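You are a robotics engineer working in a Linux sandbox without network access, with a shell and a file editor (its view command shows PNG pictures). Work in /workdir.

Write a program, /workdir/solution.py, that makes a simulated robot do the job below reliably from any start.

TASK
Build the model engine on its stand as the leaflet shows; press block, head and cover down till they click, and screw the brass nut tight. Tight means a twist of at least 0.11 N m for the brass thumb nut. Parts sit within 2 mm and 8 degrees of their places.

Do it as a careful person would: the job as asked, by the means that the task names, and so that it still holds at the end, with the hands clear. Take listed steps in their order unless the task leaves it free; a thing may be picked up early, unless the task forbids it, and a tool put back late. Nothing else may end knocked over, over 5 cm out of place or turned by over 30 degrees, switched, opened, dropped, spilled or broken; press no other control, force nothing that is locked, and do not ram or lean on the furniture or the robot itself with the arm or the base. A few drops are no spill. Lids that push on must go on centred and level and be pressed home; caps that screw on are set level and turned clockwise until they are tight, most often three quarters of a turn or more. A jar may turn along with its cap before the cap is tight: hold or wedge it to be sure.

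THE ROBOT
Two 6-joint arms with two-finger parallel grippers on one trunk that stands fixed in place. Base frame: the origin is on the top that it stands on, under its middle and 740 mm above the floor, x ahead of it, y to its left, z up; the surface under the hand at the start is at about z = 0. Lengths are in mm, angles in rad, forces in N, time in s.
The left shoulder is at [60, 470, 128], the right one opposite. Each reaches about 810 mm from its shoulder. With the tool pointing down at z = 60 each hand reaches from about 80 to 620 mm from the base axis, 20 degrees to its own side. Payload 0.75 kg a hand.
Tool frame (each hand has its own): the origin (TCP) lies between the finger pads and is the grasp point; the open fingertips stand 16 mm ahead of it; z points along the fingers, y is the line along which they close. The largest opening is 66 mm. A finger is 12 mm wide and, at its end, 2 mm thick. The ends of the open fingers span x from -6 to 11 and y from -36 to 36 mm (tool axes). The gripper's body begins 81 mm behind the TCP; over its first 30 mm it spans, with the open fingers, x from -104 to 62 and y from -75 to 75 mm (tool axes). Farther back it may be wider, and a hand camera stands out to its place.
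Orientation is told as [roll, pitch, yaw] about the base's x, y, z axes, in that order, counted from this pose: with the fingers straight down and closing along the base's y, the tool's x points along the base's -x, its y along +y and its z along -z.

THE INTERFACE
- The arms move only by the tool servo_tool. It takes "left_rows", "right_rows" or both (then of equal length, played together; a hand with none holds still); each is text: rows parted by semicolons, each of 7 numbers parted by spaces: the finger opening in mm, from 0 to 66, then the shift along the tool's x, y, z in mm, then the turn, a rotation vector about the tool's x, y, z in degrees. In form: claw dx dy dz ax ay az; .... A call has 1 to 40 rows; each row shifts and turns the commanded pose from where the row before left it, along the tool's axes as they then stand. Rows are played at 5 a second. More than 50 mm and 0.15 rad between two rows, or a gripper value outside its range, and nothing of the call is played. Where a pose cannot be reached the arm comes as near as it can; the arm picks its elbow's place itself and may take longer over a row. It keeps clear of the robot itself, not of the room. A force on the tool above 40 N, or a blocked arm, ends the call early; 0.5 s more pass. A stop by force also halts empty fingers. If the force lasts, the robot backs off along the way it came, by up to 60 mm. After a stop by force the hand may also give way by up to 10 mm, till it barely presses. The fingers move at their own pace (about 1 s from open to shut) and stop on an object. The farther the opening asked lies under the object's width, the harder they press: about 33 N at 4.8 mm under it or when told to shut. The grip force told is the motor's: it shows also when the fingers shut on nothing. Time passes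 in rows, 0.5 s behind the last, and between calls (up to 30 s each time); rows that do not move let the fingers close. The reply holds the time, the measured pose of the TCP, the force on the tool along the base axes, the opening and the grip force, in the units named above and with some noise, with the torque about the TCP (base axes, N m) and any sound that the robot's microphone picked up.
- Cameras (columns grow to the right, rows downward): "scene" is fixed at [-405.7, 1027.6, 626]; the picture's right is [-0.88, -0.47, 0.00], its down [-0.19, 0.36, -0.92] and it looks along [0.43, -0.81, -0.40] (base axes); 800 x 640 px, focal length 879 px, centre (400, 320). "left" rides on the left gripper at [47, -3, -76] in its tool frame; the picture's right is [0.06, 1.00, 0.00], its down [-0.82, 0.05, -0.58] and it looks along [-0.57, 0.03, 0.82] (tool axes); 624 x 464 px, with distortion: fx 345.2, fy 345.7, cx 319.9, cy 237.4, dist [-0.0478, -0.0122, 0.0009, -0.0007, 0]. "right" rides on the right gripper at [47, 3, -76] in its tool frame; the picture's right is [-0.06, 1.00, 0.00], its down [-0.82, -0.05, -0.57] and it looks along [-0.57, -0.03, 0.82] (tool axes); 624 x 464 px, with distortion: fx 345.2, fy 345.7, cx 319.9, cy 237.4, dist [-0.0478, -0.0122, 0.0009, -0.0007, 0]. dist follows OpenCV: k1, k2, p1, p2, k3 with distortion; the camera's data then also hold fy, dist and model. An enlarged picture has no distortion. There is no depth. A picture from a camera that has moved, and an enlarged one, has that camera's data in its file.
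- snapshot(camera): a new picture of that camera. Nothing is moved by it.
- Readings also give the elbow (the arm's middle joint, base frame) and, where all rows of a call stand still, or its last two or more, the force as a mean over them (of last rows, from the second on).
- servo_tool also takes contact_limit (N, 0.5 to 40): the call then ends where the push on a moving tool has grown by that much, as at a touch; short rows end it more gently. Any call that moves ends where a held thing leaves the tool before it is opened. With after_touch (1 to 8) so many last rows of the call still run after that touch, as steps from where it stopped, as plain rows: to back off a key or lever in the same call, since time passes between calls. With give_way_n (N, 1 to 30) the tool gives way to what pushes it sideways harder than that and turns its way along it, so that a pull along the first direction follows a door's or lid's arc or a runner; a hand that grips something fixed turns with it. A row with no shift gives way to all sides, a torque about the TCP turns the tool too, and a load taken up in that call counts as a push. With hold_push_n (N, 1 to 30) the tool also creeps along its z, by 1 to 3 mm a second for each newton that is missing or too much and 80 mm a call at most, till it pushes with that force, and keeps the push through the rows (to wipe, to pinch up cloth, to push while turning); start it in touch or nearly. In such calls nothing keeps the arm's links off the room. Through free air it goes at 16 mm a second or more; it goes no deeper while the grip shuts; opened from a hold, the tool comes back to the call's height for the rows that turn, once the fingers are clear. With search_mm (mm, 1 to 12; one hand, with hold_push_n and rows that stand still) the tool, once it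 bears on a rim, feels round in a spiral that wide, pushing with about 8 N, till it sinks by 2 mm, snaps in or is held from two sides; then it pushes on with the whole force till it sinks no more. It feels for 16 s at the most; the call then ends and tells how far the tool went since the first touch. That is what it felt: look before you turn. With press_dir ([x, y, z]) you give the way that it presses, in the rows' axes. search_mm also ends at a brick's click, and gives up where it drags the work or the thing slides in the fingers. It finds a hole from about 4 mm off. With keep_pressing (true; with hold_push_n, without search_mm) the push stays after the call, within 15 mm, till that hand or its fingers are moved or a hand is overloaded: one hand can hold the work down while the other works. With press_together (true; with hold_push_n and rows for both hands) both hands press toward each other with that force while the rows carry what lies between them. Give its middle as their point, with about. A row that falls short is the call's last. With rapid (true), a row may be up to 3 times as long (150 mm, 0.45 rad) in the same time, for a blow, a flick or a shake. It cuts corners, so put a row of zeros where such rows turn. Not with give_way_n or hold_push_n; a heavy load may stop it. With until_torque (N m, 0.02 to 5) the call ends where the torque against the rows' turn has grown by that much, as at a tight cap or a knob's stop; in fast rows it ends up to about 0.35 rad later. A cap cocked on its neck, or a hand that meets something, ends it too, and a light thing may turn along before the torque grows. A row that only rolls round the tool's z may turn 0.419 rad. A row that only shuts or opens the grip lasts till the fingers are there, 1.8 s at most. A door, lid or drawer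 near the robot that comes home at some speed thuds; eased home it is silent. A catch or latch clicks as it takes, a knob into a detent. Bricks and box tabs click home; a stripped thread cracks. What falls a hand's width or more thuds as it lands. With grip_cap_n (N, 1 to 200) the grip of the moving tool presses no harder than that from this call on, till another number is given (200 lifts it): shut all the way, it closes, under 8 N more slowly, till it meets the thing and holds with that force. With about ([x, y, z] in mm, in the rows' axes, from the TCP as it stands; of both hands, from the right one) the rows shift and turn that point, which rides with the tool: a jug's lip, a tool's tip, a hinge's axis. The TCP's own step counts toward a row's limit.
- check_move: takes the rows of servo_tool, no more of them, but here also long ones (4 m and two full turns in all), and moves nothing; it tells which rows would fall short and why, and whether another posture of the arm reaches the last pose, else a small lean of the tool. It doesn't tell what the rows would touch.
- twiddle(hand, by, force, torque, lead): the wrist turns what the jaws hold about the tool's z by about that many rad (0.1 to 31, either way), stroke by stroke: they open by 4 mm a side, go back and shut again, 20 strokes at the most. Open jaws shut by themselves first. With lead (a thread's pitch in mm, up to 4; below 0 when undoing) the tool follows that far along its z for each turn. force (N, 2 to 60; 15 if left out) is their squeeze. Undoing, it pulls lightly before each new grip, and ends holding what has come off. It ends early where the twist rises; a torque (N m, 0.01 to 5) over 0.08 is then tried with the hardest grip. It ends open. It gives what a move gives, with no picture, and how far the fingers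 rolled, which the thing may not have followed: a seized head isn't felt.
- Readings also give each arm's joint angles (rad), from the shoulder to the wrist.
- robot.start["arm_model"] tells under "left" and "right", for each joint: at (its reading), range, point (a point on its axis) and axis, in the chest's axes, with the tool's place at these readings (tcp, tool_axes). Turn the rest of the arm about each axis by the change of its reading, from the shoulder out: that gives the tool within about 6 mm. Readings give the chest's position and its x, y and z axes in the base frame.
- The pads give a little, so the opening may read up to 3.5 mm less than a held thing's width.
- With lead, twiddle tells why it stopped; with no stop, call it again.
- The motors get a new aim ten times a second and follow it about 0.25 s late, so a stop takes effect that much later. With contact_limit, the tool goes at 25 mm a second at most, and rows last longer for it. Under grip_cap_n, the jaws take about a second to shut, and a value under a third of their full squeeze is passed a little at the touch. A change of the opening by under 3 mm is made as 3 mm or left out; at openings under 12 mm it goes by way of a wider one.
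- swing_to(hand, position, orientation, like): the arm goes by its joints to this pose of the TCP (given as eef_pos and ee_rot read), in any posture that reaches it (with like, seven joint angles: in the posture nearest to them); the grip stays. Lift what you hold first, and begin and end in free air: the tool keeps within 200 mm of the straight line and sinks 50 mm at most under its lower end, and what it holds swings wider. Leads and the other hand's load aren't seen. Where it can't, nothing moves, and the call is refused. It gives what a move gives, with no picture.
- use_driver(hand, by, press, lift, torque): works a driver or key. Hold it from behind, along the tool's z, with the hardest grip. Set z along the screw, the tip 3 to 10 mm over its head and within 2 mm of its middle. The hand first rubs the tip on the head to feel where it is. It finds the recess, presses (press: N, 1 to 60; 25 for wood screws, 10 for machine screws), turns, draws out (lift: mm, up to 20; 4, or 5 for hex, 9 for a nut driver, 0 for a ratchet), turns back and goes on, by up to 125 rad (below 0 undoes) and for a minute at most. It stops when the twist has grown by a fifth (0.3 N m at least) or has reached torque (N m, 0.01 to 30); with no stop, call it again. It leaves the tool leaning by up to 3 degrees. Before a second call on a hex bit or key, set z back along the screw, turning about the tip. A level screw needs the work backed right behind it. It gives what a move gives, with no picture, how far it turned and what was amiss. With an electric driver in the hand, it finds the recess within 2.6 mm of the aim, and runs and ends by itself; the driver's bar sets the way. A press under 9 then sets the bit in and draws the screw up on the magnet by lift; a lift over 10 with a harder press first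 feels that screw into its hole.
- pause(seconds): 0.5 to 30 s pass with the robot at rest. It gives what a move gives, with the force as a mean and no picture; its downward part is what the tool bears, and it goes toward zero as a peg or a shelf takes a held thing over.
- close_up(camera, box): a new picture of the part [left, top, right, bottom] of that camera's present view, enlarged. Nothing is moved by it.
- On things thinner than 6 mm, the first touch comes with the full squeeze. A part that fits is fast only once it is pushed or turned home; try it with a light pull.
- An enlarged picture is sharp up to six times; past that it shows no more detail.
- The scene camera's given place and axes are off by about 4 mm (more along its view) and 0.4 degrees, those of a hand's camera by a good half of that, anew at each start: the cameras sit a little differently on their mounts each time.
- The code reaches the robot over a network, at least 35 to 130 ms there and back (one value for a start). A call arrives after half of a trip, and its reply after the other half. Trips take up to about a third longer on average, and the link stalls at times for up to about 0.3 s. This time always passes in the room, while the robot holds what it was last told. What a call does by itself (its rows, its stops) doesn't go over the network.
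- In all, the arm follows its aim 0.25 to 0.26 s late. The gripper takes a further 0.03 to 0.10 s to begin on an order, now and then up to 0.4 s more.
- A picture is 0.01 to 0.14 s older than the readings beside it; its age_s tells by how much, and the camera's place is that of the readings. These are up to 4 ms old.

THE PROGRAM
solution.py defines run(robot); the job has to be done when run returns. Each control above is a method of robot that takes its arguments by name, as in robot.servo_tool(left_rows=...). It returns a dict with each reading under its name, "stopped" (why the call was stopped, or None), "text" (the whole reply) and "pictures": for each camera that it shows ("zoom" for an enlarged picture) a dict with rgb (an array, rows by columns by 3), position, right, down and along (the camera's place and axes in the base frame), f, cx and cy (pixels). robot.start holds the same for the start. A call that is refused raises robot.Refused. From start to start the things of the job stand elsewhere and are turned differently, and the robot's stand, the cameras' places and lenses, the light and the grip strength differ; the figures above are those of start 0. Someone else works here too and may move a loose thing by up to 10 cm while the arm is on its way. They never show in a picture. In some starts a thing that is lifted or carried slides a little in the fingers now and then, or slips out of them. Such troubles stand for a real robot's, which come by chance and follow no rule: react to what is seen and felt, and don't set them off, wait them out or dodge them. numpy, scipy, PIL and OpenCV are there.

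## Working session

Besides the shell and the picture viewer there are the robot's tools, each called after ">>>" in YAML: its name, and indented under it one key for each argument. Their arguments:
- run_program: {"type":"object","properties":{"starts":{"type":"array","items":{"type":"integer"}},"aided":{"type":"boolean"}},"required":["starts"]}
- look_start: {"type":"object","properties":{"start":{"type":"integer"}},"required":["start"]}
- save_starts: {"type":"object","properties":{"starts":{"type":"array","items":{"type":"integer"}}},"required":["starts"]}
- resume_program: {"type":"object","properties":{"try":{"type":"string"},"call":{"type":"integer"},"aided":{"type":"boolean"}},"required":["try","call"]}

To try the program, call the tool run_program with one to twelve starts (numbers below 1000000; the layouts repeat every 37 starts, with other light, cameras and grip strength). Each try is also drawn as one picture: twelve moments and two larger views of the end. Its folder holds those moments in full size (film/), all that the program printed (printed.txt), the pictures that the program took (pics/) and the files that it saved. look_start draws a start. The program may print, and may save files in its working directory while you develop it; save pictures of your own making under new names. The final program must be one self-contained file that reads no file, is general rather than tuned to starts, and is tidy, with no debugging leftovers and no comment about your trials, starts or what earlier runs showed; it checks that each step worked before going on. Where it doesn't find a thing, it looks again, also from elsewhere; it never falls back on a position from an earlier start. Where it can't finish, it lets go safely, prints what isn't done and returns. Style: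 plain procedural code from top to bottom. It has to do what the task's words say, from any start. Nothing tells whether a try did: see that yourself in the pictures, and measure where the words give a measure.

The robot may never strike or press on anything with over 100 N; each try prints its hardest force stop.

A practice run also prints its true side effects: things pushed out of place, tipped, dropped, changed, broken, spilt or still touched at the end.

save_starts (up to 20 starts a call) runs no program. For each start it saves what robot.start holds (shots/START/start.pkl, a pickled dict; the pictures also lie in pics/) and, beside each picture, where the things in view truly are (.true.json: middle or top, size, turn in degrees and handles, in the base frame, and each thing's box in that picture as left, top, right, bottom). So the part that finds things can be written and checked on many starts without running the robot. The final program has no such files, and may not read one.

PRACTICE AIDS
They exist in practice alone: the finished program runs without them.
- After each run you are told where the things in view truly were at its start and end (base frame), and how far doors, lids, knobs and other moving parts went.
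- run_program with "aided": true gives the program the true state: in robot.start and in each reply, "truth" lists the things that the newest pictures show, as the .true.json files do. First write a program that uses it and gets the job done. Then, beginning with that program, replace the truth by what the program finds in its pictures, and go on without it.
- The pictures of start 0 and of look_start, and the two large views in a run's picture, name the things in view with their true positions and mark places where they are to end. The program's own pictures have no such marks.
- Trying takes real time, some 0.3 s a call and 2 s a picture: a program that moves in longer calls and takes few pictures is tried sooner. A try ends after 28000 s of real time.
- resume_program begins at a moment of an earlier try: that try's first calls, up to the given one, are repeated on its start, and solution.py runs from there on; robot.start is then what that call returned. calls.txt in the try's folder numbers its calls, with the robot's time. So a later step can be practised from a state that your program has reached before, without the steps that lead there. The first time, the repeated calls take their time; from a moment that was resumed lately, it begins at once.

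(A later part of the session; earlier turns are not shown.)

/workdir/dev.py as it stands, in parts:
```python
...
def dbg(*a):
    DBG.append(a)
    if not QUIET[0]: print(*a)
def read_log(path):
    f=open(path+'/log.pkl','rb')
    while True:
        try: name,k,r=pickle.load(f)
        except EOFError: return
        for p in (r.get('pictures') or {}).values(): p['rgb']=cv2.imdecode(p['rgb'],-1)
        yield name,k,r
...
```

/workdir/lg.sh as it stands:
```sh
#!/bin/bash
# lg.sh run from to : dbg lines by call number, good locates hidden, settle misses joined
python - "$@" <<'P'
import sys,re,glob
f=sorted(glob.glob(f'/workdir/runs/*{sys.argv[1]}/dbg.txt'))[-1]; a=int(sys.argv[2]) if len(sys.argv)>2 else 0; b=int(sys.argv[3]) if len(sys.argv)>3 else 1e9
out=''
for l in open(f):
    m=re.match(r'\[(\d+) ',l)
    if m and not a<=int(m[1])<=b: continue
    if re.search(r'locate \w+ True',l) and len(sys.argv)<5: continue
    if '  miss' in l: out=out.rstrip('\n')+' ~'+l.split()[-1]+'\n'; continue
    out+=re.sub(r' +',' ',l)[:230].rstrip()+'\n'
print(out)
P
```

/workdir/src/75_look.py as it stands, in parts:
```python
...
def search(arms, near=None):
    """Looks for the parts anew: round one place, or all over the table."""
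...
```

>>> run_program:
  starts: [31,32,33,34,35,36,2,4,5,18]
  aided: true

```text
start 31: the program ran to its end; ended at 2164 s after 1305 calls; force stops 1, the hardest at 52 N; side effects: none; picture: runs/056_start31/film.png
truly, at the start (base frame, mm): crankshaft middle [285.0, 223.0, 34.0], turned -90.0 degrees; piston middle [233.0, 322.0, 21.0], turned 67.0 degrees; piston middle [212.0, 242.0, 36.0], turned -90.0 degrees; piston middle [159.0, 156.0, 23.0], turned 164.0 degrees; piston middle [164.0, 116.0, 23.0], turned -82.0 degrees; camshaft middle [258.0, -208.0, 25.0], turned -90.0 degrees; camshaft middle [308.0, -208.0, 25.0], turned -90.0 degrees; spark plug boot middle [236.0, -113.0, 23.0], turned 162.0 degrees; spark plug boot middle [350.0, -66.0, 23.0], turned -124.0 degrees; spark plug boot middle [202.0, -214.0, 25.0], turned -90.0 degrees; spark plug boot middle [236.0, -407.0, 7.0], turned 43.0 degrees; air cleaner middle [479.0, -325.0, 13.0], turned 5.0 degrees; cylinder block middle [390.0, 223.0, 48.0], turned -90.0 degrees; cylinder head middle [411.0, 45.0, 39.0], turned -90.0 degrees; cam cover middle [420.0, -135.0, 24.0], turned -90.0 degrees; brass thumb nut middle [353.0, -131.0, 17.0], turned -39.0 degrees
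truly, at the end (base frame, mm): crankshaft middle [249.0, 4.0, 68.0], turned -90.0 degrees; camshaft middle [235.0, -3.0, 167.0], turned -90.0 degrees; camshaft middle [263.0, -4.0, 167.0], turned -90.0 degrees; spark plug boot middle [249.0, 19.0, 189.0], turned 138.0 degrees; spark plug boot middle [249.0, 47.0, 189.0], turned 176.0 degrees; spark plug boot middle [250.0, -9.0, 189.0], turned -3.0 degrees; spark plug boot middle [249.0, -37.0, 189.0], turned -15.0 degrees; air cleaner middle [307.0, 4.0, 171.0], turned 43.0 degrees; cylinder block middle [249.0, 5.0, 106.0], turned -90.0 degrees; cylinder head middle [272.0, 5.0, 163.0], turned -90.0 degrees; cam cover middle [249.0, 5.0, 172.0], turned -90.0 degrees; brass thumb nut middle [307.0, 5.0, 185.0], turned -12.0 degrees; engine leaflet middle [583.0, -62.0, 133.0], turned -90.0 degrees; engine project board middle [320.0, 5.0, 20.0], turned -90.0 degrees; engine stand middle [264.0, 5.0, 76.0], turned -90.0 degrees
Setback: something is under the right hand
Setback: the right arm does not reach that far
Setback: the right arm does not reach there
All parts are fitted.
The nut is tight.

start 32: the program ran to its end; ended at 1757 s after 1137 calls; force stops 0; side effects: none; picture: runs/056_start32/film.png
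truly, at the start (base frame, mm): crankshaft middle [185.0, 223.0, 34.0], turned -90.0 degrees; piston middle [63.0, 287.0, 14.0], turned 87.0 degrees; piston middle [112.0, 242.0, 36.0], turned -90.0 degrees; piston middle [236.0, 332.0, 23.0], turned 12.0 degrees; piston middle [236.0, 219.0, 22.0], turned -85.0 degrees; camshaft middle [158.0, -208.0, 25.0], turned -90.0 degrees; camshaft middle [208.0, -208.0, 25.0], turned -90.0 degrees; spark plug boot middle [60.0, 195.0, 13.0], turned 17.0 degrees; spark plug boot middle [245.0, -216.0, 23.0], turned -160.0 degrees; spark plug boot middle [91.0, -285.0, 23.0], turned -26.0 degrees; spark plug boot middle [-8.0, -186.0, 7.0], turned 77.0 degrees; air cleaner middle [296.0, -329.0, 13.0], turned -69.0 degrees; cylinder block middle [290.0, 223.0, 48.0], turned -90.0 degrees; cylinder head middle [311.0, 45.0, 39.0], turned -90.0 degrees; cam cover middle [320.0, -135.0, 24.0], turned -90.0 degrees; engine leaflet middle [495.0, 40.0, 133.0], turned -89.0 degrees
truly, at the end (base frame, mm): crankshaft middle [150.0, 3.0, 68.0], turned -90.0 degrees; camshaft middle [136.0, -5.0, 167.0], turned -90.0 degrees; camshaft middle [164.0, -4.0, 167.0], turned -90.0 degrees; spark plug boot middle [150.0, 18.0, 189.0], turned 7.0 degrees; spark plug boot middle [151.0, 45.0, 189.0], turned 63.0 degrees; spark plug boot middle [150.0, -10.0, 189.0], turned -125.0 degrees; spark plug boot middle [150.0, -38.0, 189.0], turned -179.0 degrees; air cleaner middle [209.0, 3.0, 171.0], turned 20.0 degrees; cylinder block middle [150.0, 4.0, 106.0], turned -90.0 degrees; cylinder head middle [173.0, 4.0, 163.0], turned -90.0 degrees; cam cover middle [150.0, 4.0, 172.0], turned -90.0 degrees; brass thumb nut middle [208.0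, 3.0, 185.0], turned -118.0 degrees; engine leaflet middle [495.0, 40.0, 133.0], turned -89.0 degrees; engine project board middle [220.0, 5.0, 20.0], turned -90.0 degrees
All parts are fitted.
The nut is tight.

start 33: the program ran to its end; ended at 1960 s after 1253 calls; force stops 0; side effects: none; picture: runs/056_start33/film.png
truly, at the start (base frame, mm): crankshaft middle [285.0, 223.0, 34.0], turned -90.0 degrees; piston middle [212.0, 290.0, 36.0], turned -90.0 degrees; piston middle [191.0, 336.0, 23.0], turned -100.0 degrees; piston middle [164.0, 242.0, 23.0], turned -53.0 degrees; piston middle [354.0, -50.0, 22.0], turned -71.0 degrees; camshaft middle [258.0, -209.0, 25.0], turned -90.0 degrees; camshaft middle [308.0, -209.0, 25.0], turned -90.0 degrees; spark plug boot middle [110.0, -117.0, 13.0], turned 0.0 degrees; spark plug boot middle [202.0, -172.0, 25.0], turned -90.0 degrees; spark plug boot middle [228.0, -224.0, 17.0], turned -84.0 degrees; spark plug boot middle [202.0, -256.0, 25.0], turned -90.0 degrees; air cleaner middle [205.0, -328.0, 14.0], turned -99.0 degrees; cylinder block middle [390.0, 223.0, 48.0], turned -90.0 degrees; cylinder head middle [411.0, 45.0, 39.0], turned -90.0 degrees; cam cover middle [412.0, -148.0, 24.0], turned 125.0 degrees; brass thumb nut middle [157.0, -176.0, 7.0], turned 54.0 degrees
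truly, at the end (base frame, mm): crankshaft middle [250.0, 8.0, 68.0], turned -89.0 degrees; camshaft middle [236.0, -2.0, 167.0], turned -89.0 degrees; camshaft middle [263.0, 0.0, 167.0], turned -89.0 degrees; spark plug boot middle [250.0, -35.0, 189.0], turned 2.0 degrees; spark plug boot middle [249.0, 21.0, 189.0], turned 12.0 degrees; spark plug boot middle [250.0, -7.0, 189.0], turned -54.0 degrees; spark plug boot middle [248.0, 49.0, 189.0], turned 31.0 degrees; air cleaner middle [308.0, 9.0, 171.0], turned -11.0 degrees; cylinder block middle [250.0, 7.0, 106.0], turned -89.0 degrees; cylinder head middle [272.0, 8.0, 163.0], turned -89.0 degrees; cam cover middle [250.0, 7.0, 172.0], turned -89.0 degrees; brass thumb nut middle [308.0, 8.0, 185.0], turned -41.0 degrees; folded blue t-shirt middle [260.0, 703.0, 31.0], turned -89.0 degrees; folded blue t-shirt middle [263.0, 707.0, 10.0], turned -91.0 degrees; engine stand middle [265.0, 8.0, 76.0], turned -89.0 degrees; engine project board middle [320.0, 5.0, 20.0], turned -90.0 degrees
All parts are fitted.
The nut is tight.

start 34: the program ran to its end; ended at 1937 s after 1293 calls; force stops 0; side effects: none; picture: runs/056_start34/film.png
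truly, at the start (base frame, mm): crankshaft middle [335.0, 173.0, 34.0], turned -90.0 degrees; piston middle [262.0, 240.0, 36.0], turned -90.0 degrees; piston middle [262.0, 192.0, 36.0], turned -90.0 degrees; piston middle [360.0, 279.0, 14.0], turned 165.0 degrees; piston middle [262.0, 96.0, 36.0], turned -90.0 degrees; camshaft middle [308.0, -259.0, 25.0], turned -90.0 degrees; camshaft middle [358.0, -259.0, 25.0], turned -90.0 degrees; spark plug boot middle [433.0, -278.0, 23.0], turned -97.0 degrees; spark plug boot middle [511.0, -361.0, 23.0], turned 70.0 degrees; spark plug boot middle [252.0, -264.0, 25.0], turned -90.0 degrees; spark plug boot middle [252.0, -306.0, 25.0], turned -90.0 degrees; air cleaner middle [408.0, -377.0, 14.0], turned 11.0 degrees; cylinder block middle [459.0, 162.0, 37.0], turned 145.0 degrees; cylinder head middle [461.0, -5.0, 39.0], turned -90.0 degrees; cam cover middle [470.0, -185.0, 24.0], turned -90.0 degrees; brass thumb nut middle [401.0, -219.0, 17.0], turned -35.0 degrees
truly, at the end (base frame, mm): crankshaft middle [299.0, -47.0, 68.0], turned -89.0 degrees; camshaft middle [313.0, -56.0, 167.0], turned -89.0 degrees; camshaft middle [285.0, -57.0, 167.0], turned -89.0 degrees; spark plug boot middle [298.0, -6.0, 189.0], turned -150.0 degrees; spark plug boot middle [299.0, -34.0, 189.0], turned 55.0 degrees; spark plug boot middle [300.0, -90.0, 189.0], turned -134.0 degrees; spark plug boot middle [299.0, -62.0, 189.0], turned -36.0 degrees; air cleaner middle [357.0, -46.0, 171.0], turned 106.0 degrees; cylinder block middle [299.0, -47.0, 106.0], turned -89.0 degrees; cylinder head middle [322.0, -47.0, 163.0], turned -89.0 degrees; cam cover middle [299.0, -47.0, 172.0], turned -89.0 degrees; brass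 thumb nut middle [357.0, -46.0, 185.0], turned 70.0 degrees; folded blue t-shirt middle [310.0, 653.0, 31.0], turned -89.0 degrees; folded blue t-shirt middle [313.0, 657.0, 10.0], turned -91.0 degrees; engine stand middle [314.0, -47.0, 76.0], turned -89.0 degrees; engine project board middle [370.0, -45.0, 20.0], turned -90.0 degrees
Setback: the piston has moved
Setback: the head has moved
All parts are fitted.
The nut is tight.

start 35: the program ran to its end; ended at 2003 s after 1289 calls; force stops 3, the hardest at 45 N; side effects: none; picture: runs/056_start35/film.png
truly, at the start (base frame, mm): crankshaft middle [185.0, 223.0, 34.0], turned -90.0 degrees; piston middle [112.0, 290.0, 36.0], turned -90.0 degrees; piston middle [112.0, 242.0, 36.0], turned -90.0 degrees; piston middle [63.0, 285.0, 23.0], turned -53.0 degrees; piston middle [82.0, 175.0, 21.0], turned 179.0 degrees; camshaft middle [158.0, -208.0, 25.0], turned -90.0 degrees; camshaft middle [229.0, -250.0, 19.0], turned -57.0 degrees; spark plug boot middle [313.0, -230.0, 23.0], turned 11.0 degrees; spark plug boot middle [252.0, -148.0, 23.0], turned -129.0 degrees; spark plug boot middle [102.0, -214.0, 25.0], turned -90.0 degrees; spark plug boot middle [142.0, -304.0, 23.0], turned -8.0 degrees; air cleaner middle [336.0, -305.0, 17.0], turned 135.0 degrees; cylinder block middle [290.0, 223.0, 48.0], turned -90.0 degrees; cylinder head middle [294.0, 44.0, 39.0], turned 93.0 degrees; cam cover middle [320.0, -135.0, 24.0], turned -90.0 degrees; brass thumb nut middle [58.0, -326.0, 7.0], turned 72.0 degrees
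truly, at the end (base frame, mm): crankshaft middle [149.0, 4.0, 68.0], turned -90.0 degrees; camshaft middle [135.0, -3.0, 167.0], turned -90.0 degrees; spark plug boot middle [149.0, 19.0, 189.0], turned 147.0 degrees; spark plug boot middle [149.0, 47.0, 189.0], turned 31.0 degrees; spark plug boot middle [149.0, -37.0, 189.0], turned -65.0 degrees; spark plug boot middle [149.0, -9.0, 189.0], turned -100.0 degrees; air cleaner middle [207.0, 5.0, 171.0], turned 87.0 degrees; cylinder block middle [149.0, 5.0, 106.0], turned -90.0 degrees; cylinder head middle [172.0, 5.0, 163.0], turned -90.0 degrees; cam cover middle [149.0, 5.0, 172.0], turned -90.0 degrees; brass thumb nut middle [207.0, 5.0, 185.0], turned 174.0 degrees; engine leaflet middle [498.0, -7.0, 133.0], turned -89.0 degrees
Setback: something is under the right hand
Setback: something is under the right hand
Setback: something is under the right hand
Setback: the fingers cannot get at the nut
Setback: something is under the right hand
Setback: the right arm was stopped: stopped in row 3 (right hand): the force on the tool passed its limit at 41 N (the readings are from after the stop); the commanded pose is now the measured one
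All parts are fitted.
The nut is tight.

start 36: the program ran to its end; ended at 2826 s after 1758 calls; force stops 9, the hardest at 48 N; side effects: none; picture: runs/056_start36/film.png
truly, at the start (base frame, mm): crankshaft middle [285.0, 223.0, 34.0], turned -90.0 degrees; piston middle [258.0, 327.0, 21.0], turned -8.0 degrees; piston middle [179.0, 231.0, 21.0], turned 4.0 degrees; piston middle [166.0, 188.0, 21.0], turned 88.0 degrees; piston middle [212.0, 146.0, 36.0], turned -90.0 degrees; camshaft middle [258.0, -209.0, 25.0], turned -90.0 degrees; camshaft middle [308.0, -209.0, 25.0], turned -90.0 degrees; spark plug boot middle [364.0, -200.0, 23.0], turned -170.0 degrees; spark plug boot middle [282.0, -304.0, 23.0], turned 98.0 degrees; spark plug boot middle [205.0, -384.0, 7.0], turned -12.0 degrees; spark plug boot middle [202.0, -256.0, 25.0], turned -90.0 degrees; air cleaner middle [420.0, -326.0, 14.0], turned -174.0 degrees; cylinder block middle [390.0, 223.0, 48.0], turned -90.0 degrees; cylinder head middle [411.0, 45.0, 39.0], turned -90.0 degrees; cam cover middle [420.0, -135.0, 24.0], turned -90.0 degrees; brass thumb nut middle [362.0, -127.0, 17.0], turned 55.0 degrees
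truly, at the end (base frame, mm): crankshaft middle [248.0, 5.0, 68.0], turned -90.0 degrees; camshaft middle [234.0, -3.0, 167.0], turned -90.0 degrees; camshaft middle [262.0, -3.0, 167.0], turned -90.0 degrees; spark plug boot middle [336.0, 266.0, 17.0], turned 24.0 degrees; spark plug boot middle [248.0, 47.0, 189.0], turned 134.0 degrees; spark plug boot middle [238.0, -192.0, 17.0], turned -175.0 degrees; spark plug boot middle [248.0, -9.0, 189.0], turned 59.0 degrees; air cleaner middle [306.0, 5.0, 171.0], turned -78.0 degrees; cylinder block middle [248.0, 5.0, 106.0], turned -90.0 degrees; cylinder head middle [271.0, 5.0, 163.0], turned -90.0 degrees; cam cover middle [248.0, 5.0, 172.0], turned -90.0 degrees; brass thumb nut middle [306.0, 5.0, 185.0], turned -81.0 degrees; folded blue t-shirt middle [260.0, 703.0, 31.0], turned -89.0 degrees; folded blue t-shirt middle [263.0, 707.0, 10.0], turned -91.0 degrees; engine project board middle [320.0, 5.0, 20.0], turned -90.0 degrees; engine stand middle [263.0, 5.0, 76.0], turned -90.0 degrees
etback: the left arm does not reach there
Setback: the right arm was stopped: stopped in row 12 (right hand): the arm was blocked (hand on something outside); the commanded pose is now the measured one
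Setback: the right arm was stopped: stopped in row 6 (right hand): the arm was blocked (hand on something outside); the commanded pose is now the measured one
Setback: the right arm was stopped: stopped in row 13 (right hand): the force on the tool passed its limit at 40 N (the readings are from after the stop); the commanded pose is now the measured one
Setback: the right arm was stopped: stopped in row 13 (right hand): the force on the tool passed its limit at 40 N (the readings are from after the stop); the commanded pose is now the measured one
Setback: the right arm was stopped: stopped in row 7 (right hand): the force on the tool passed its limit at 40 N (the readings are from after the stop); the commanded pose is now the measured one
Setback: the right arm was stopped: stopped in row 12 (right hand): the force on the tool passed its limit at 40 N (the readings are from after the stop); the commanded pose is now the measured one
Setback: the right arm was stopped: stopped in row 5 (right hand): the force on the tool passed its limit at 40 N (the readings are from after the stop); the commanded pose is now the measured one
Setback: the right arm was stopped: stopped in row 14 (right hand): the force on the tool passed its limit at 48 N (the readings are from after the stop); the commanded pose is now the measured one
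Setback: the right arm was stopped: stopped in row 22 (right hand): the force on the tool passed its limit at 40 N (the readings are from after the stop); the commanded pose is now the measured one
Setback: the right arm was stopped: stopped in row 6 (right hand): the arm was blocked (hand on something outside); the commanded pose is now the measured one
Setback: the right arm was stopped: stopped in row 13 (right hand): the force on the tool passed its limit at 40 N (the readings are from after the stop); the commanded pose is now the measured one
Setback: the right arm was stopped: stopped in row 13 (right hand): the force on the tool passed its limit at 41 N (the readings are from after the stop); the commanded pose is now the measured one
Setback: the right arm was stopped: stopped in row 8 (right hand): the arm was blocked (hand on something outside); the commanded pose is now the measured one
Not fitted: boot, boot
The nut is tight.

start 2: the program ran to its end; ended at 3065 s after 1908 calls; force stops 6, the hardest at 60 N; side effects: none; picture: runs/056_start2/film.png
truly, at the start (base frame, mm): crankshaft middle [248.0, 232.0, 28.0], turned -96.0 degrees; piston middle [152.0, 220.0, 21.0], turned -161.0 degrees; piston middle [148.0, 329.0, 14.0], turned 166.0 degrees; piston middle [60.0, 245.0, 14.0], turned -104.0 degrees; piston middle [146.0, 139.0, 21.0], turned -9.0 degrees; camshaft middle [158.0, -208.0, 25.0], turned -90.0 degrees; camshaft middle [268.0, -333.0, 13.0], turned 28.0 degrees; spark plug boot middle [244.0, -187.0, 23.0], turned -170.0 degrees; spark plug boot middle [80.0, 158.0, 23.0], turned -9.0 degrees; spark plug boot middle [112.0, -285.0, 23.0], turned 165.0 degrees; spark plug boot middle [102.0,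 -256.0, 25.0], turned -90.0 degrees; air cleaner middle [378.0, -294.0, 15.0], turned 133.0 degrees; cylinder block middle [340.0, 195.0, 37.0], turned -87.0 degrees; cylinder head middle [311.0, 45.0, 39.0], turned -90.0 degrees; cam cover middle [320.0, -135.0, 24.0], turned -90.0 degrees; brass thumb nut middle [261.0, -141.0, 17.0], turned -22.0 degrees
truly, at the end (base frame, mm): crankshaft middle [149.0, 4.0, 68.0], turned -90.0 degrees; camshaft middle [163.0, -4.0, 167.0], turned -90.0 degrees; camshaft middle [135.0, -4.0, 167.0], turned -90.0 degrees; spark plug boot middle [169.0, 23.0, 193.0], turned -84.0 degrees; spark plug boot middle [148.0, 46.0, 189.0], turned -86.0 degrees; spark plug boot middle [148.0, 19.0, 189.0], turned -46.0 degrees; spark plug boot middle [131.0, -40.0, 193.0], turned -98.0 degrees; air cleaner middle [207.0, 4.0, 171.0], turned 140.0 degrees; cylinder block middle [149.0, 5.0, 106.0], turned -90.0 degrees; cylinder head middle [171.0, 4.0, 163.0], turned -90.0 degrees; cam cover middle [149.0, 5.0, 172.0], turned -90.0 degrees; brass thumb nut middle [207.0, 4.0, 185.0], turned -62.0 degrees; engine leaflet middle [485.0, 5.0, 133.0], turned -90.0 degrees; folded blue t-shirt middle [160.0, 703.0, 31.0], turned -89.0 degrees
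etback: the right arm was stopped: stopped in row 7 (right hand): the arm was blocked (hand on something outside); the commanded pose is now the measured one
Setback: the right arm was stopped: stopped in row 14 (right hand): the force on the tool passed its limit at 60 N (the readings are from after the stop); the commanded pose is now the measured one
Setback: the right arm was stopped: stopped in row 12 (right hand): the force on the tool passed its limit at 46 N (the readings are from after the stop); the commanded pose is now the measured one
Setback: the right arm was stopped: stopped in row 8 (right hand): the arm was blocked (hand on something outside); the commanded pose is now the measured one
Setback: the right arm was stopped: stopped in row 7 (right hand): the arm was blocked (hand on something outside); the commanded pose is now the measured one
Setback: the right arm was stopped: stopped in row 5 (right hand): the force on the tool passed its limit at 50 N (the readings are from after the stop); the commanded pose is now the measured one
Setback: the right arm was stopped: stopped in row 24 (right hand): the force on the tool passed its limit at 45 N (the readings are from after the stop); the commanded pose is now the measured one
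Setback: the right arm was stopped: stopped in row 8 (right hand): the arm was blocked (hand on something outside); the commanded pose is now the measured one
Setback: the right arm was stopped: stopped in row 9 (right hand): the arm was blocked (hand on something outside); the commanded pose is now the measured one
Setback: the right arm was stopped: stopped in row 7 (right hand): the arm was blocked (hand on something outside); the commanded pose is now the measured one
Setback: the right arm was stopped: stopped in row 18 (right hand): the force on the tool passed its limit at 43 N (the readings are from after the stop); the commanded pose is now the measured one
Setback: the right arm was stopped: stopped in row 16 (right hand): the arm was blocked (hand on something outside); the commanded pose is now the measured one
Setback: the right arm was stopped: stopped in row 6 (right hand): the arm was blocked (hand on something outside); the commanded pose is now the measured one
Setback: the right arm was stopped: stopped in row 13 (right hand): the force on the tool passed its limit at 47 N (the readings are from after the stop); the commanded pose is now the measured one
Not fitted: boot, boot
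The nut is tight.

start 4: the program ran to its end; ended at 2902 s after 1834 calls; force stops 4, the hardest at 44 N; side effects: none; picture: runs/056_start4/film.png
truly, at the start (base frame, mm): crankshaft middle [185.0, 223.0, 34.0], turned -90.0 degrees; piston middle [112.0, 290.0, 36.0], turned -90.0 degrees; piston middle [70.0, 319.0, 22.0], turned 81.0 degrees; piston middle [81.0, 160.0, 22.0], turned -10.0 degrees; camshaft middle [158.0, -209.0, 25.0], turned -90.0 degrees; camshaft middle [208.0, -209.0, 25.0], turned -90.0 degrees; spark plug boot middle [109.0, -321.0, 13.0], turned 14.0 degrees; air cleaner middle [330.0, -302.0, 17.0], turned -119.0 degrees; cylinder block middle [299.0, 217.0, 37.0], turned 104.0 degrees; cylinder head middle [311.0, 45.0, 39.0], turned -90.0 degrees; cam cover middle [300.0, -137.0, 24.0], turned -67.0 degrees; brass thumb nut middle [266.0, -326.0, 8.0], turned -83.0 degrees; engine leaflet middle [492.0, -12.0, 133.0], turned -91.0 degrees; engine project board middle [220.0, 5.0, 20.0], turned -90.0 degrees; engine stand middle [163.0, 5.0, 76.0], turned -90.0 degrees
truly, at the end (base frame, mm): crankshaft middle [148.0, 3.0, 68.0], turned -90.0 degrees; camshaft middle [163.0, -4.0, 167.0], turned -90.0 degrees; camshaft middle [134.0, -4.0, 167.0], turned -90.0 degrees; spark plug boot middle [149.0, -38.0, 189.0], turned 121.0 degrees; spark plug boot middle [149.0, 46.0, 189.0], turned 150.0 degrees; spark plug boot middle [149.0, -10.0, 189.0], turned 45.0 degrees; spark plug boot middle [149.0, 19.0, 189.0], turned -32.0 degrees; air cleaner middle [207.0, 4.0, 171.0], turned -173.0 degrees; cylinder block middle [149.0, 4.0, 106.0], turned -90.0 degrees; cylinder head middle [171.0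, 4.0, 163.0], turned -90.0 degrees; cam cover middle [149.0, 4.0, 172.0], turned -90.0 degrees; brass thumb nut middle [207.0, 4.0, 185.0], turned 16.0 degrees; engine leaflet middle [495.0, -12.0, 133.0], turned -90.0 degrees
Setback: the boot is not home
Setback: the boot is not home
Setback: the boot is not where it was
Setback: the boot is not where it was
Setback: the right arm was stopped: stopped in row 20 (right hand): the force on the tool passed its limit at 44 N (the readings are from after the stop); the commanded pose is now the measured one
Setback: the right arm was stopped: stopped in row 4 (right hand): the force on the tool passed its limit at 44 N (the readings are from after the stop); the commanded pose is now the measured one
Setback: the boot has slid too far in the fingers
Setback: the right arm was stopped: stopped in row 9 (right hand): the force on the tool passed its limit at 40 N (the readings are from after the stop); the commanded pose is now the measured one
Setback: the right arm was stopped: stopped in row 36 (right hand): the force on the tool passed its limit at 40 N (the readings are from after the stop); the commanded pose is now the measured one
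Setback: the right arm was stopped: stopped in row 8 (right hand): the arm was blocked (hand on something outside); the commanded pose is now the measured one
Setback: the boot is not where it was
Setback: the boot is not where it was
All parts are fitted.
The nut is tight.

start 5: the program ran to its end; ended at 1689 s after 1088 calls; force stops 0; side effects: none; picture: runs/056_start5/film.png
truly, at the start (base frame, mm): crankshaft middle [235.0, 223.0, 34.0], turned -90.0 degrees; piston middle [162.0, 290.0, 36.0], turned -90.0 degrees; piston middle [162.0, 242.0, 36.0], turned -90.0 degrees; piston middle [305.0, 324.0, 22.0], turned 52.0 degrees; piston middle [112.0, 303.0, 23.0], turned 114.0 degrees; camshaft middle [208.0, -208.0, 25.0], turned -90.0 degrees; camshaft middle [258.0, -208.0, 25.0], turned -90.0 degrees; spark plug boot middle [124.0, 174.0, 23.0], turned 134.0 degrees; spark plug boot middle [184.0, -252.0, 17.0], turned -86.0 degrees; spark plug boot middle [170.0, -313.0, 23.0], turned -43.0 degrees; air cleaner middle [371.0, -287.0, 17.0], turned 35.0 degrees; cylinder block middle [340.0, 223.0, 48.0], turned -90.0 degrees; cylinder head middle [361.0, 45.0, 39.0], turned -90.0 degrees; cam cover middle [364.0, -147.0, 24.0], turned -57.0 degrees; brass thumb nut middle [107.0, -234.0, 13.0], turned -89.0 degrees; engine leaflet middle [543.0, -11.0, 133.0], turned -91.0 degrees
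truly, at the end (base frame, mm): crankshaft middle [198.0, 5.0, 68.0], turned -90.0 degrees; camshaft middle [184.0, -3.0, 167.0], turned -90.0 degrees; camshaft middle [212.0, -3.0, 167.0], turned -90.0 degrees; spark plug boot middle [198.0, 20.0, 189.0], turned -175.0 degrees; spark plug boot middle [198.0, 48.0, 189.0], turned 174.0 degrees; spark plug boot middle [198.0, -36.0, 189.0], turned -102.0 degrees; spark plug boot middle [198.0, -8.0, 189.0], turned -129.0 degrees; air cleaner middle [257.0, 6.0, 171.0], turned 122.0 degrees; cylinder block middle [198.0, 6.0, 106.0], turned -90.0 degrees; cylinder head middle [221.0, 6.0, 163.0], turned -90.0 degrees; cam cover middle [198.0, 6.0, 172.0], turned -90.0 degrees; brass thumb nut middle [256.0, 6.0, 185.0], turned -67.0 degrees; engine project board middle [270.0, 5.0, 20.0], turned -90.0 degrees; engine leaflet middle [543.0, -11.0, 133.0], turned -91.0 degrees
All parts are fitted.
The nut is tight.

start 18: the program ran to its end; ended at 1863 s after 1185 calls; force stops 0; side effects: none; picture: runs/056_start18/film.png
truly, at the start (base frame, mm): crankshaft middle [285.0, 223.0, 34.0], turned -90.0 degrees; piston middle [224.0, 348.0, 11.0], turned -85.0 degrees; piston middle [212.0, 242.0, 36.0], turned -90.0 degrees; piston middle [174.0, 126.0, 22.0], turned 5.0 degrees; piston middle [212.0, 146.0, 36.0], turned -90.0 degrees; camshaft middle [258.0, -208.0, 25.0], turned -90.0 degrees; camshaft middle [331.0, -185.0, 19.0], turned 54.0 degrees; spark plug boot middle [192.0, -326.0, 13.0], turned -163.0 degrees; spark plug boot middle [173.0, -186.0, 23.0], turned 16.0 degrees; spark plug boot middle [202.0, -214.0, 25.0], turned -90.0 degrees; spark plug boot middle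 [219.0, -293.0, 23.0], turned -138.0 degrees; air cleaner middle [322.0, -329.0, 13.0], turned 172.0 degrees; cylinder block middle [390.0, 223.0, 48.0], turned -90.0 degrees; cylinder head middle [411.0, 45.0, 39.0], turned -90.0 degrees; cam cover middle [420.0, -135.0, 24.0], turned -90.0 degrees; brass thumb nut middle [361.0, -73.0, 17.0], turned 78.0 degrees
truly, at the end (base frame, mm): crankshaft middle [249.0, 8.0, 68.0], turned -89.0 degrees; camshaft middle [264.0, -1.0, 167.0], turned -89.0 degrees; camshaft middle [236.0, -1.0, 167.0], turned -89.0 degrees; spark plug boot middle [250.0, -35.0, 189.0], turned -143.0 degrees; spark plug boot middle [249.0, 21.0, 189.0], turned -58.0 degrees; spark plug boot middle [249.0, -7.0, 189.0], turned -12.0 degrees; spark plug boot middle [249.0, 49.0, 189.0], turned -11.0 degrees; air cleaner middle [308.0, 8.0, 171.0], turned -127.0 degrees; cylinder block middle [249.0, 7.0, 106.0], turned -89.0 degrees; cylinder head middle [272.0, 7.0, 163.0], turned -89.0 degrees; cam cover middle [249.0, 7.0, 172.0], turned -89.0 degrees; brass thumb nut middle [307.0, 8.0, 185.0], turned 71.0 degrees; engine project board middle [320.0, 5.0, 20.0], turned -90.0 degrees; engine stand middle [264.0, 7.0, 76.0], turned -89.0 degrees
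Setback: it found no way there; nothing moved
Setback: the fingers cannot get at the boot
All parts are fitted.
The nut is tight.
```

```bash
cd /workdir; for s in 36 2 4 35 31; do echo == $s; grep -E "SETBACK|CRASH|thud|crash|STEP (clean|nut|tight)" runs/056_start$s/dbg.txt | cut -c1-170 | head -16; done
```

```text
== 36
[105 176] SETBACK the block has moved
[932 1395] === STEP cleaner
[978 1462] === STEP nut
[1023 1530] === STEP tighten
[1214 1891] SETBACK the boot is not home
[1245 1946] SETBACK the boot is not home
[1257 1961] SETBACK the boot is not home
[1387 2186] SETBACK the left arm does not reach there
[1415 2238] SETBACK the right arm was stopped: stopped in row 12 (right hand): the arm was blocked (hand on something outside); the commanded pose is now the measured one
[1436 2274] SETBACK the right arm was stopped: stopped in row 6 (right hand): the arm was blocked (hand on something outside); the commanded pose is now the measured one
[1470 2328] SETBACK the right arm was stopped: stopped in row 13 (right hand): the force on the tool passed its limit at 40 N (the readings are from after the stop); the 
[1509 2393] SETBACK the right arm was stopped: stopped in row 13 (right hand): the force on the tool passed its limit at 40 N (the readings are from after the stop); the 
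[1534 2439] SETBACK the right arm was stopped: stopped in row 7 (right hand): the force on the tool passed its limit at 40 N (the readings are from after the stop); the c
[1564 2486] SETBACK the right arm was stopped: stopped in row 12 (right hand): the force on the tool passed its limit at 40 N (the readings are from after the stop); the 
[1598 2546] SETBACK the right arm was stopped: stopped in row 5 (right hand): the force on the tool passed its limit at 40 N (the readings are from after the stop); the c
[1623 2592] SETBACK the right arm was stopped: stopped in row 14 (right hand): the force on the tool passed its limit at 48 N (the readings are from after the stop); the 
== 2
[136 228] SETBACK the block has slipped from the fingers
[391 638] SETBACK the piston has slipped from the fingers
[513 825] SETBACK the piston has moved
[519 832] SETBACK the piston is not where it was
[1091 1646] === STEP cleaner
[1135 1705] === STEP nut
[1182 1764] === STEP tighten
[1354 2096] SETBACK the boot is not home
[1366 2114] SETBACK the boot is not home
[1391 2166] SETBACK the boot is not home
[1403 2182] SETBACK the boot is not home
[1581 2499] SETBACK the right arm was stopped: stopped in row 7 (right hand): the arm was blocked (hand on something outside); the commanded pose is now the measured one
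[1606 2544] SETBACK the right arm was stopped: stopped in row 14 (right hand): the force on the tool passed its limit at 60 N (the readings are from after the stop); the 
[1631 2588] SETBACK the right arm was stopped: stopped in row 12 (right hand): the force on the tool passed its limit at 46 N (the readings are from after the stop); the 
[1654 2627] SETBACK the right arm was stopped: stopped in row 8 (right hand): the arm was blocked (hand on something outside); the commanded pose is now the measured one
[1677 2664] SETBACK the right arm was stopped: stopped in row 7 (right hand): the arm was blocked (hand on something outside); the commanded pose is now the measured one
== 4
[1012 1497] === STEP cleaner
[1058 1559] === STEP nut
[1111 1631] === STEP tighten
[1302 1985] SETBACK the boot is not home
[1314 2002] SETBACK the boot is not home
[1346 2056] SETBACK the boot is not where it was
[1366 2105] SETBACK the boot is not where it was
[1411 2192] SETBACK the right arm was stopped: stopped in row 20 (right hand): the force on the tool passed its limit at 44 N (the readings are from after the stop); the 
[1432 2226] SETBACK the right arm was stopped: stopped in row 4 (right hand): the force on the tool passed its limit at 44 N (the readings are from after the stop); the c
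[1507 2360] SETBACK the boot has slid too far in the fingers
[1644 2552] SETBACK the right arm was stopped: stopped in row 9 (right hand): the force on the tool passed its limit at 40 N (the readings are from after the stop); the c
[1677 2613] SETBACK the right arm was stopped: stopped in row 36 (right hand): the force on the tool passed its limit at 40 N (the readings are from after the stop); the 
[1700 2654] SETBACK the right arm was stopped: stopped in row 8 (right hand): the arm was blocked (hand on something outside); the commanded pose is now the measured one
[1747 2740] SETBACK the boot is not where it was
[1767 2786] SETBACK the boot is not where it was
== 35
[892 1316] === STEP cleaner
[946 1387] === STEP nut
[963 1417] SETBACK something is under the right hand
[983 1449] SETBACK something is under the right hand
[1001 1478] SETBACK something is under the right hand
[1011 1490] SETBACK the fingers cannot get at the nut
[1025 1520] SETBACK something is under the right hand
[1044 1554] SETBACK the right arm was stopped: stopped in row 3 (right hand): the force on the tool passed its limit at 41 N (the readings are from after the stop); the c
[1089 1617] === STEP tighten
== 31
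[797 1271] SETBACK something is under the right hand
[843 1356] SETBACK the right arm does not reach that far
[940 1522] SETBACK the right arm does not reach there
[987 1596] === STEP cleaner
[1030 1666] === STEP nut
[1081 1737] === STEP tighten
```

```bash
cd /workdir; cat > an10.py <<'E'
exec(open('dev.py').read())
for run in sys.argv[1:]:
    d='runs/'+run; last=None; st=int(re.search(r'\[(\d+) \d+\] === STEP cleaner',open(d+'/dbg.txt').read())[1])
    for n,(name,k,r) in enumerate(read_log(d)):
        if n<st or 'truth' not in r: continue
        b=[(*np.round(t['centre']).astype(int).tolist(),int(t['yaw'])) for t in r['truth'] if 'boot' in t['name']]
        if any(abs(x[2]-189)>1 for x in b):
            print(run,'first off at',n,name,b,'last ok',last); break
        if len(b)>=3: last=n
    else: print(run,'never')
E
python an10.py 056_start36 056_start2 056_start4
```

```text
056_start36 first off at 1194 servo_tool [(244, 111, 40, 39), (286, 34, 185, 178), (239, -192, 18, -173), (246, -9, 193, 31)] last ok 1193
056_start2 first off at 1335 servo_tool [(168, 23, 193, -83), (149, 50, 194, -29), (145, 8, 193, -136), (131, -40, 193, -98)] last ok 1334
056_start4 first off at 1283 servo_tool [(149, -38, 189, 121), (148, 46, 189, 151), (145, 19, 194, -90), (150, -117, 73, -60)] last ok 1282
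```

```bash
cd /workdir; cat ct.py; ./lg.sh 056_start36 1175 1200; ./lg.sh 056_start2 1318 1340;  ./lg.sh 056_start4 1268 1286
```

```text
import sys,pickle
run=sys.argv[1]; a=int(sys.argv[2]); b=int(sys.argv[3]); names=sys.argv[4].split(','); n0=int(sys.argv[5]) if len(sys.argv)>5 else 0
f=open(f'/workdir/runs/{run}/log.pkl','rb'); n=n0-1; seen=set()
while n<b:
    try: name,k,r=pickle.load(f)
    except Exception: break
    n+=1
    if n>=a and name in('servo_tool','pause'):
        h='left' if 'left_rows' in k else 'right'; rows=k.get(h+'_rows','p').split(';')
        T=[(t['name'].split()[-1][:5],*map(int,t['centre']),int(t['yaw']),t.get('tilt')) for t in r.get('truth',[]) if any(x in t['name'] for x in names)]
        new=[t for t in T if t not in seen]; seen=set(T)
        if name=='pause' and not new: continue
        print(n,'%.0f'%r['t'],h[0],len(rows),rows[0].split()[0][:4],*[f'{x}={y}' for x,y in k.items() if 'rows' not in x],'w',r[h+'_width'],r[h+'_grip_force'],'F',*r[h+'_ft_force'],r.get('heard') or '',(r['stopped'] or '')[:60],*new)
[1175 1845] turn 0.19 w 24.5 [ 0.3 -0.3 -0.8] tw 0.08 [(306, 5, 185, -46)] [-64, -21, -25, 22]
[1177 1847] turn 0.19 w 24.5 [ 0.2 -0.4 -0.7] tw 0.09 [(306, 5, 185, -57)] [-64, -21, -25, 22]
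[1179 1849] turn 0.18 w 24.5 [-0.1 -0.7 -0.6] tw 0.15 [(306, 5, 185, -66)] [-64, -21, -25, 22]
[1181 1850] turn 0.12 w 24.5 [-0. -0.3 -1. ] tw 0.17 [(306, 5, 185, -71)] [-64, -21, -25, 22]
[1183 1852] turn 0.10 w 24.8 [-0. -0.4 -0.9] tw 0.19 [(306, 5, 185, -76)] [-64, -21, -25, 22]
[1185 1854] turn 0.08 w 24.5 [-0. -0.4 -0.9] tw 0.20 [(306, 5, 185, -79)] [-64, -21, -25, 22]
[1187 1856] turn 0.07 w 24.8 [ 0. -0.4 -0.9] tw 0.24 [(306, 5, 185, -81)] [-64, -21, -25, 22]

[1318 2055] turn 0.20 w 24.6 [-0. 0.1 -0.7] tw 0.03 [(207, 5, 185, -22)] [-107, -35, -113, 2]
[1320 2057] turn 0.20 w 24.6 [-0.1 0.2 -0.9] tw 0.07 [(207, 5, 185, -33)] [-107, -35, -113, 2]
[1322 2059] turn 0.20 w 24.6 [ 0.2 0.2 -0.9] tw 0.10 [(207, 5, 185, -44)] [-107, -35, -113, 2]
[1324 2061] turn 0.17 w 24.6 [ 0.2 0.3 -0.8] tw 0.12 [(207, 5, 185, -52)] [-107, -35, -113, 2]
[1326 2063] turn 0.14 w 24.6 [ 0.3 0.2 -0.9] tw 0.19 [(207, 4, 185, -59)] [-107, -35, -113, 2]
[1328 2064] turn 0.08 w 24.6 [ 0.1 -0.1 -0.9] tw 0.21 [(207, 4, 185, -62)] [-107, -35, -113, 2]

[1270 1947] turn 0.20 w 24.9 [ 0. 0.1 -1.7] tw 0.06 [(207, 4, 185, 40)] [128, 178, -84, -14]
[1272 1949] turn 0.20 w 24.9 [ 0.1 0.1 -1.8] tw 0.09 [(207, 4, 185, 29)] [128, 178, -84, -14]
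[1274 1951] turn 0.18 w 24.9 [ 0.6 0.3 -1.8] tw 0.08 [(207, 4, 185, 23)] [128, 178, -84, -14]
[1276 1953] turn 0.19 w 24.6 [ 0.4 0. -1.7] tw 0.20 [(207, 4, 185, 16)] [128, 178, -84, -14]
```

```bash
cd /workdir; python ct.py 056_start36 1186 1198 boot,nut,clean,stand;  python ct.py 056_start2 1327 1338 boot,nut,clean,stand; python ct.py 056_start4 1275 1286 boot,nut,clean,stand
```

```text
1186 1855 l 1 0.00 w 24.8 33.6 F -3.4 6.1 0.2   ('boot', 248, 47, 189, -64, 0) ('boot', 248, 19, 189, -21, 0) ('boot', 248, -36, 189, -25, 0) ('boot', 248, -9, 189, 22, 0) ('clean', 306, 5, 171, -78, 0) ('nut', 306, 5, 185, -81, 0)
1188 1858 l 2 0.00 grip_cap_n=12 w 25.1 14.8 F 3.2 -7.9 5.1  
1189 1859 l 2 0.00 grip_cap_n=7 w 25.4 7.5 F 6.0 -10.5 7.1   ('boot', 249, -36, 189, -25, 0)
1190 1860 l 2 0.00 grip_cap_n=5 w 25.4 7.6 F 5.8 -9.5 7.8  
1191 1861 l 2 0.00 grip_cap_n=3 w 25.4 4.1 F -6.3 15.0 -3.0   ('boot', 248, -36, 189, -25, 0)
1192 1862 l 2 30.9 w 30.4 0.0 F 5.9 -8.9 4.9  
1193 1863 l 2 30.9 w 30.4 0.1 F 3.9 -9.5 3.8  
1194 1866 l 9 30.9 w 30.4 0.1 F -7.1 16.7 -7.8 thud, thud  ('boot', 244, 111, 40, 39, 47) ('boot', 286, 34, 185, 178, 118) ('boot', 239, -192, 18, -173, 89) ('boot', 246, -9, 193, 31, 16)
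1195 1867 l 2 66.0 w 65.4 0.1 F -6.8 16.0 -7.8 thud  ('boot', 336, 266, 17, 24, 90) ('boot', 265, 196, 17, -141, 90) ('boot', 238, -192, 17, -175, 90) ('boot', 248, -9, 189, 59, 0)
1196 1868 l 2 66.0 w 65.4 0.1 F -7.1 14.7 -7.2   ('boot', 267, 197, 17, -141, 90)
1197 1870 l 8 66.0 w 65.4 0.0 F 6.5 -11.7 7.1  
1327 2063 l 1 0.00 w 24.6 32.0 F 0.8 -1.5 5.6   ('boot', 148, 18, 189, -107, 0) ('boot', 148, 47, 189, -35, 0) ('boot', 148, -10, 189, -113, 0) ('boot', 148, -38, 189, 2, 0) ('clean', 207, 4, 171, 140, 0) ('nut', 207, 4, 185, -61, 0)
1328 2064 r 1 p seconds=0.5 w 65.9 0.1 F 0.2 0.1 -0.1   ('nut', 207, 4, 185, -62, 0)
1329 2065 l 2 0.00 grip_cap_n=12 w 25.0 14.4 F -2.3 7.7 -0.3  
1330 2066 l 2 0.00 grip_cap_n=7 w 25.0 7.6 F 1.0 -5.1 7.3   ('boot', 149, 47, 189, -35, 0) ('boot', 149, -10, 189, -113, 0)
1331 2067 l 2 0.00 grip_cap_n=5 w 25.0 7.9 F 1.2 -4.3 7.1  
1332 2068 l 2 0.00 grip_cap_n=3 w 25.4 4.5 F 2.1 -10.2 8.6  
1333 2069 l 2 30.9 w 31.6 0.0 F 1.4 -7.5 5.0   ('boot', 148, 47, 189, -35, 0) ('boot', 148, -10, 189, -113, 0)
1334 2070 l 2 30.9 w 31.6 0.1 F 1.4 -8.0 4.5  
1335 2072 l 8 30.9 w 31.6 0.2 F -3.2 16.6 -8.0   ('boot', 168, 23, 193, -83, 92) ('boot', 149, 50, 194, -29, 21) ('boot', 145, 8, 193, -136, 90) ('boot', 131, -40, 193, -98, 91)
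1336 2074 l 2 66.0 w 65.9 0.0 F -2.8 12.3 -5.9  
1337 2076 l 7 66.0 w 65.9 0.1 F 7.3 -12.9 5.9  
1275 1952 l 2 0.00 w 24.6 30.8 F 0.1 -0.2 2.2   ('boot', 149, -38, 189, 128, 0) ('boot', 148, 46, 189, 178, 0) ('boot', 149, 18, 189, -84, 0) ('boot', 148, -10, 189, -14, 0) ('clean', 207, 3, 171, -173, 0) ('nut', 207, 4, 185, 17, 0) ('stand', 164, 4, 76, -90, 0)
1276 1953 r 1 p seconds=0.5 w 66.1 0.0 F -0.1 -0.4 0.1   ('boot', 148, 18, 189, -84, 0) ('nut', 207, 4, 185, 16, 0)
1277 1954 l 2 0.00 grip_cap_n=12 w 24.9 14.1 F -2.5 12.3 -0.1   ('clean', 207, 4, 171, -173, 0)
1278 1955 l 2 0.00 grip_cap_n=7 w 25.2 7.3 F 2.0 -5.9 5.2   ('boot', 149, 46, 189, 178, 0) ('boot', 149, 18, 189, -84, 0) ('clean', 207, 3, 171, -173, 0)
1279 1956 l 2 0.00 grip_cap_n=5 w 25.2 7.4 F 1.8 -5.3 6.2  
1280 1957 l 2 0.00 grip_cap_n=3 w 25.5 3.6 F 1.7 -5.5 5.9  
1281 1958 l 2 31.0 w 31.6 0.1 F 1.3 -4.8 4.5   ('boot', 148, 46, 189, 178, 0)
1282 1959 l 2 31.0 w 31.6 0.1 F 0.9 -4.7 4.0  
1283 1961 l 9 31.0 w 31.6 0.0 F -1.9 17.9 -7.9   ('boot', 149, -38, 189, 121, 0) ('boot', 148, 46, 189, 151, 1) ('boot', 145, 19, 194, -90, 25) ('boot', 150, -117, 73, -60, 102)
1284 1963 l 2 66.0 w 66.1 0.1 F -2.6 13.5 -6.5 thud  ('boot', 148, 46, 189, 151, 0) ('boot', 380, -139, 7, 20, 90)
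1285 1965 l 7 66.0 w 66.1 0.0 F 2.3 -11.9 5.7  
```

```bash
cd /workdir; cat > an11.py <<'E'
exec(open('dev.py').read())
for run in sys.argv[1:]:
    for n,(name,k,r) in enumerate(read_log('runs/'+run)):
        if r.get('stopped'):
            h='left' if 'left_rows' in k else 'right'
            print(run[4:],n,h,r[h+'_eef_pos'],'elbow',r[h+'_elbow'],'F',r[h+'_ft_force'],r['stopped'][30:50])
E
python an11.py 056_start36 056_start2 056_start4 056_start35 056_start31 | cut -c1-150
```

```text
start36 1415 right [465.8, -587.6, 240.8] elbow [170.1, -499.1, 412.0] F [-11.4, 3.4, -6.3] : the arm was blocke
start36 1436 right [466.5, -596.5, 237.8] elbow [169.0, -496.1, 412.8] F [-4.9, 1.1, -3.2]  the arm was blocked
start36 1470 right [445.4, -579.7, 246.7] elbow [166.9, -502.1, 412.8] F [6.7, -1.1, 4.8] : the force on the t
start36 1509 right [276.1, -546.7, 239.6] elbow [69.0, -474.0, 433.9] F [1.8, -1.2, 2.6] : the force on the t
start36 1534 right [405.2, -588.1, 251.3] elbow [109.0, -485.1, 429.9] F [2.0, -0.5, 1.1]  the force on the to
start36 1564 right [317.8, -584.2, 239.9] elbow [41.1, -461.9, 433.0] F [-0.8, 0.7, 2.0] : the force on the t
start36 1598 right [318.2, -581.1, 251.0] elbow [41.0, -460.1, 433.0] F [-3.2, 2.2, -3.9]  the force on the to
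start36 1623 right [383.5, -571.0, 236.9] elbow [112.2, -489.9, 429.0] F [3.2, -1.0, 2.4] : the force on the t
start36 1659 right [456.6, -576.9, 242.1] elbow [182.1, -506.1, 405.9] F [2.5, -0.8, 1.0] : the force on the t
start36 1680 right [456.0, -578.5, 240.6] elbow [166.9, -502.1, 413.0] F [-5.2, 1.8, -2.1]  the arm was blocked
start36 1706 right [564.3, -602.7, 250.6] elbow [272.0, -508.9, 345.1] F [11.1, -2.7, 6.2] : the force on the t
start36 1733 right [412.2, -584.7, 246.1] elbow [118.9, -489.1, 428.1] F [5.9, -2.7, 2.4] : the force on the t
start36 1756 right [333.6, -589.5, 248.7] elbow [38.0, -459.9, 433.0] F [-3.1, 2.4, -2.6]  the arm was blocked
start2 136 left [280.4, 183.5, 116.1] elbow [106.2, 407.1, 424.0] F [1.1, -1.3, 1.4] the held thing left 
start2 391 left [148.1, 159.0, 102.2] elbow [69.9, 429.0, 430.9] F [0.9, -4.9, 1.1] the held thing left 
start2 1581 right [326.7, -578.2, 244.3] elbow [40.9, -461.0, 432.9] F [-6.7, 3.5, -2.1]  the arm was blocked
start2 1606 right [333.6, -567.5, 239.5] elbow [93.0, -480.1, 432.1] F [-1.7, 0.6, -0.3] : the force on the t
start2 1631 right [318.7, -585.7, 237.7] elbow [41.0, -462.0, 433.1] F [4.7, -1.4, 2.6] : the force on the t
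start2 1654 right [348.9, -586.3, 241.6] elbow [57.0, -469.0, 434.1] F [-5.6, 2.4, -4.0]  the arm was blocked
start2 1677 right [374.6, -591.9, 247.0] elbow [72.0, -473.9, 434.0] F [-0.9, 0.8, 1.1]  the arm was blocked
start2 1700 right [353.7, -578.0, 242.2] elbow [78.2, -478.1, 432.9] F [6.0, -2.1, 2.9]  the force on the to
start2 1734 right [461.4, -575.8, 253.6] elbow [170.0, -504.9, 411.0] F [-16.0, 29.3, -1.5] : the force on the t
start2 1755 right [375.8, -583.3, 255.3] elbow [75.1, -475.9, 433.1] F [-5.4, 3.3, -4.8]  the arm was blocked
start2 1778 right [402.5, -576.6, 247.0] elbow [109.0, -487.0, 430.0] F [1.4, 0.8, 2.9]  the arm was blocked
start2 1799 right [342.0, -589.0, 251.6] elbow [46.0, -464.1, 434.1] F [-0.6, 1.6, 0.7]  the arm was blocked
start2 1829 right [440.2, -573.7, 238.9] elbow [146.9, -500.0, 420.2] F [2.9, -1.2, 2.1] : the force on the t
start2 1856 right [404.7, -581.0, 244.8] elbow [110.3, -488.0, 429.0] F [-4.3, 2.1, -2.5] : the arm was blocke
start2 1877 right [362.8, -593.2, 247.5] elbow [52.1, -467.1, 434.0] F [-5.9, 2.4, -4.8]  the arm was blocked
start2 1906 right [365.3, -575.9, 244.1] elbow [78.0, -478.0, 432.9] F [-2.4, 1.5, -1.3] : the force on the t
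start4 1411 right [342.3, -572.6, 254.0] elbow [69.1, -473.8, 434.1] F [1.7, -0.4, -0.1] : the force on the t
start4 1432 right [356.8, -570.4, 257.8] elbow [81.9, -479.2, 433.0] F [3.9, -1.6, 1.2]  the force on the to
start4 1644 right [312.9, -582.0, 255.5] elbow [36.0, -458.9, 433.0] F [1.7, -0.4, -1.1]  the force on the to
start4 1677 right [325.8, -535.0, 239.6] elbow [53.9, -469.0, 434.0] F [1.7, 0.1, 0.0] : the force on the t
start4 1700 right [374.3, -492.2, 256.8] elbow [52.1, -466.9, 433.9] F [-0.6, 0.2, -1.4]  the arm was blocked
start35 984 right [66.0, -314.0, 22.7] elbow [56.8, -355.1, 411.1] F [2.3, 3.1, 1.3]  the force on the to
start35 1002 right [65.3, -318.1, 22.6] elbow [55.1, -397.1, 425.1] F [0.1, 4.4, -0.2]  the force on the to
start35 1044 right [68.1, -313.6, 23.4] elbow [56.0, -354.1, 411.0] F [-0.1, 2.6, -0.3]  the force on the to
start31 798 right [242.3, -405.3, 26.7] elbow [77.9, -451.0, 433.1] F [-1.9, -2.2, -0.4]  the force on the to
```

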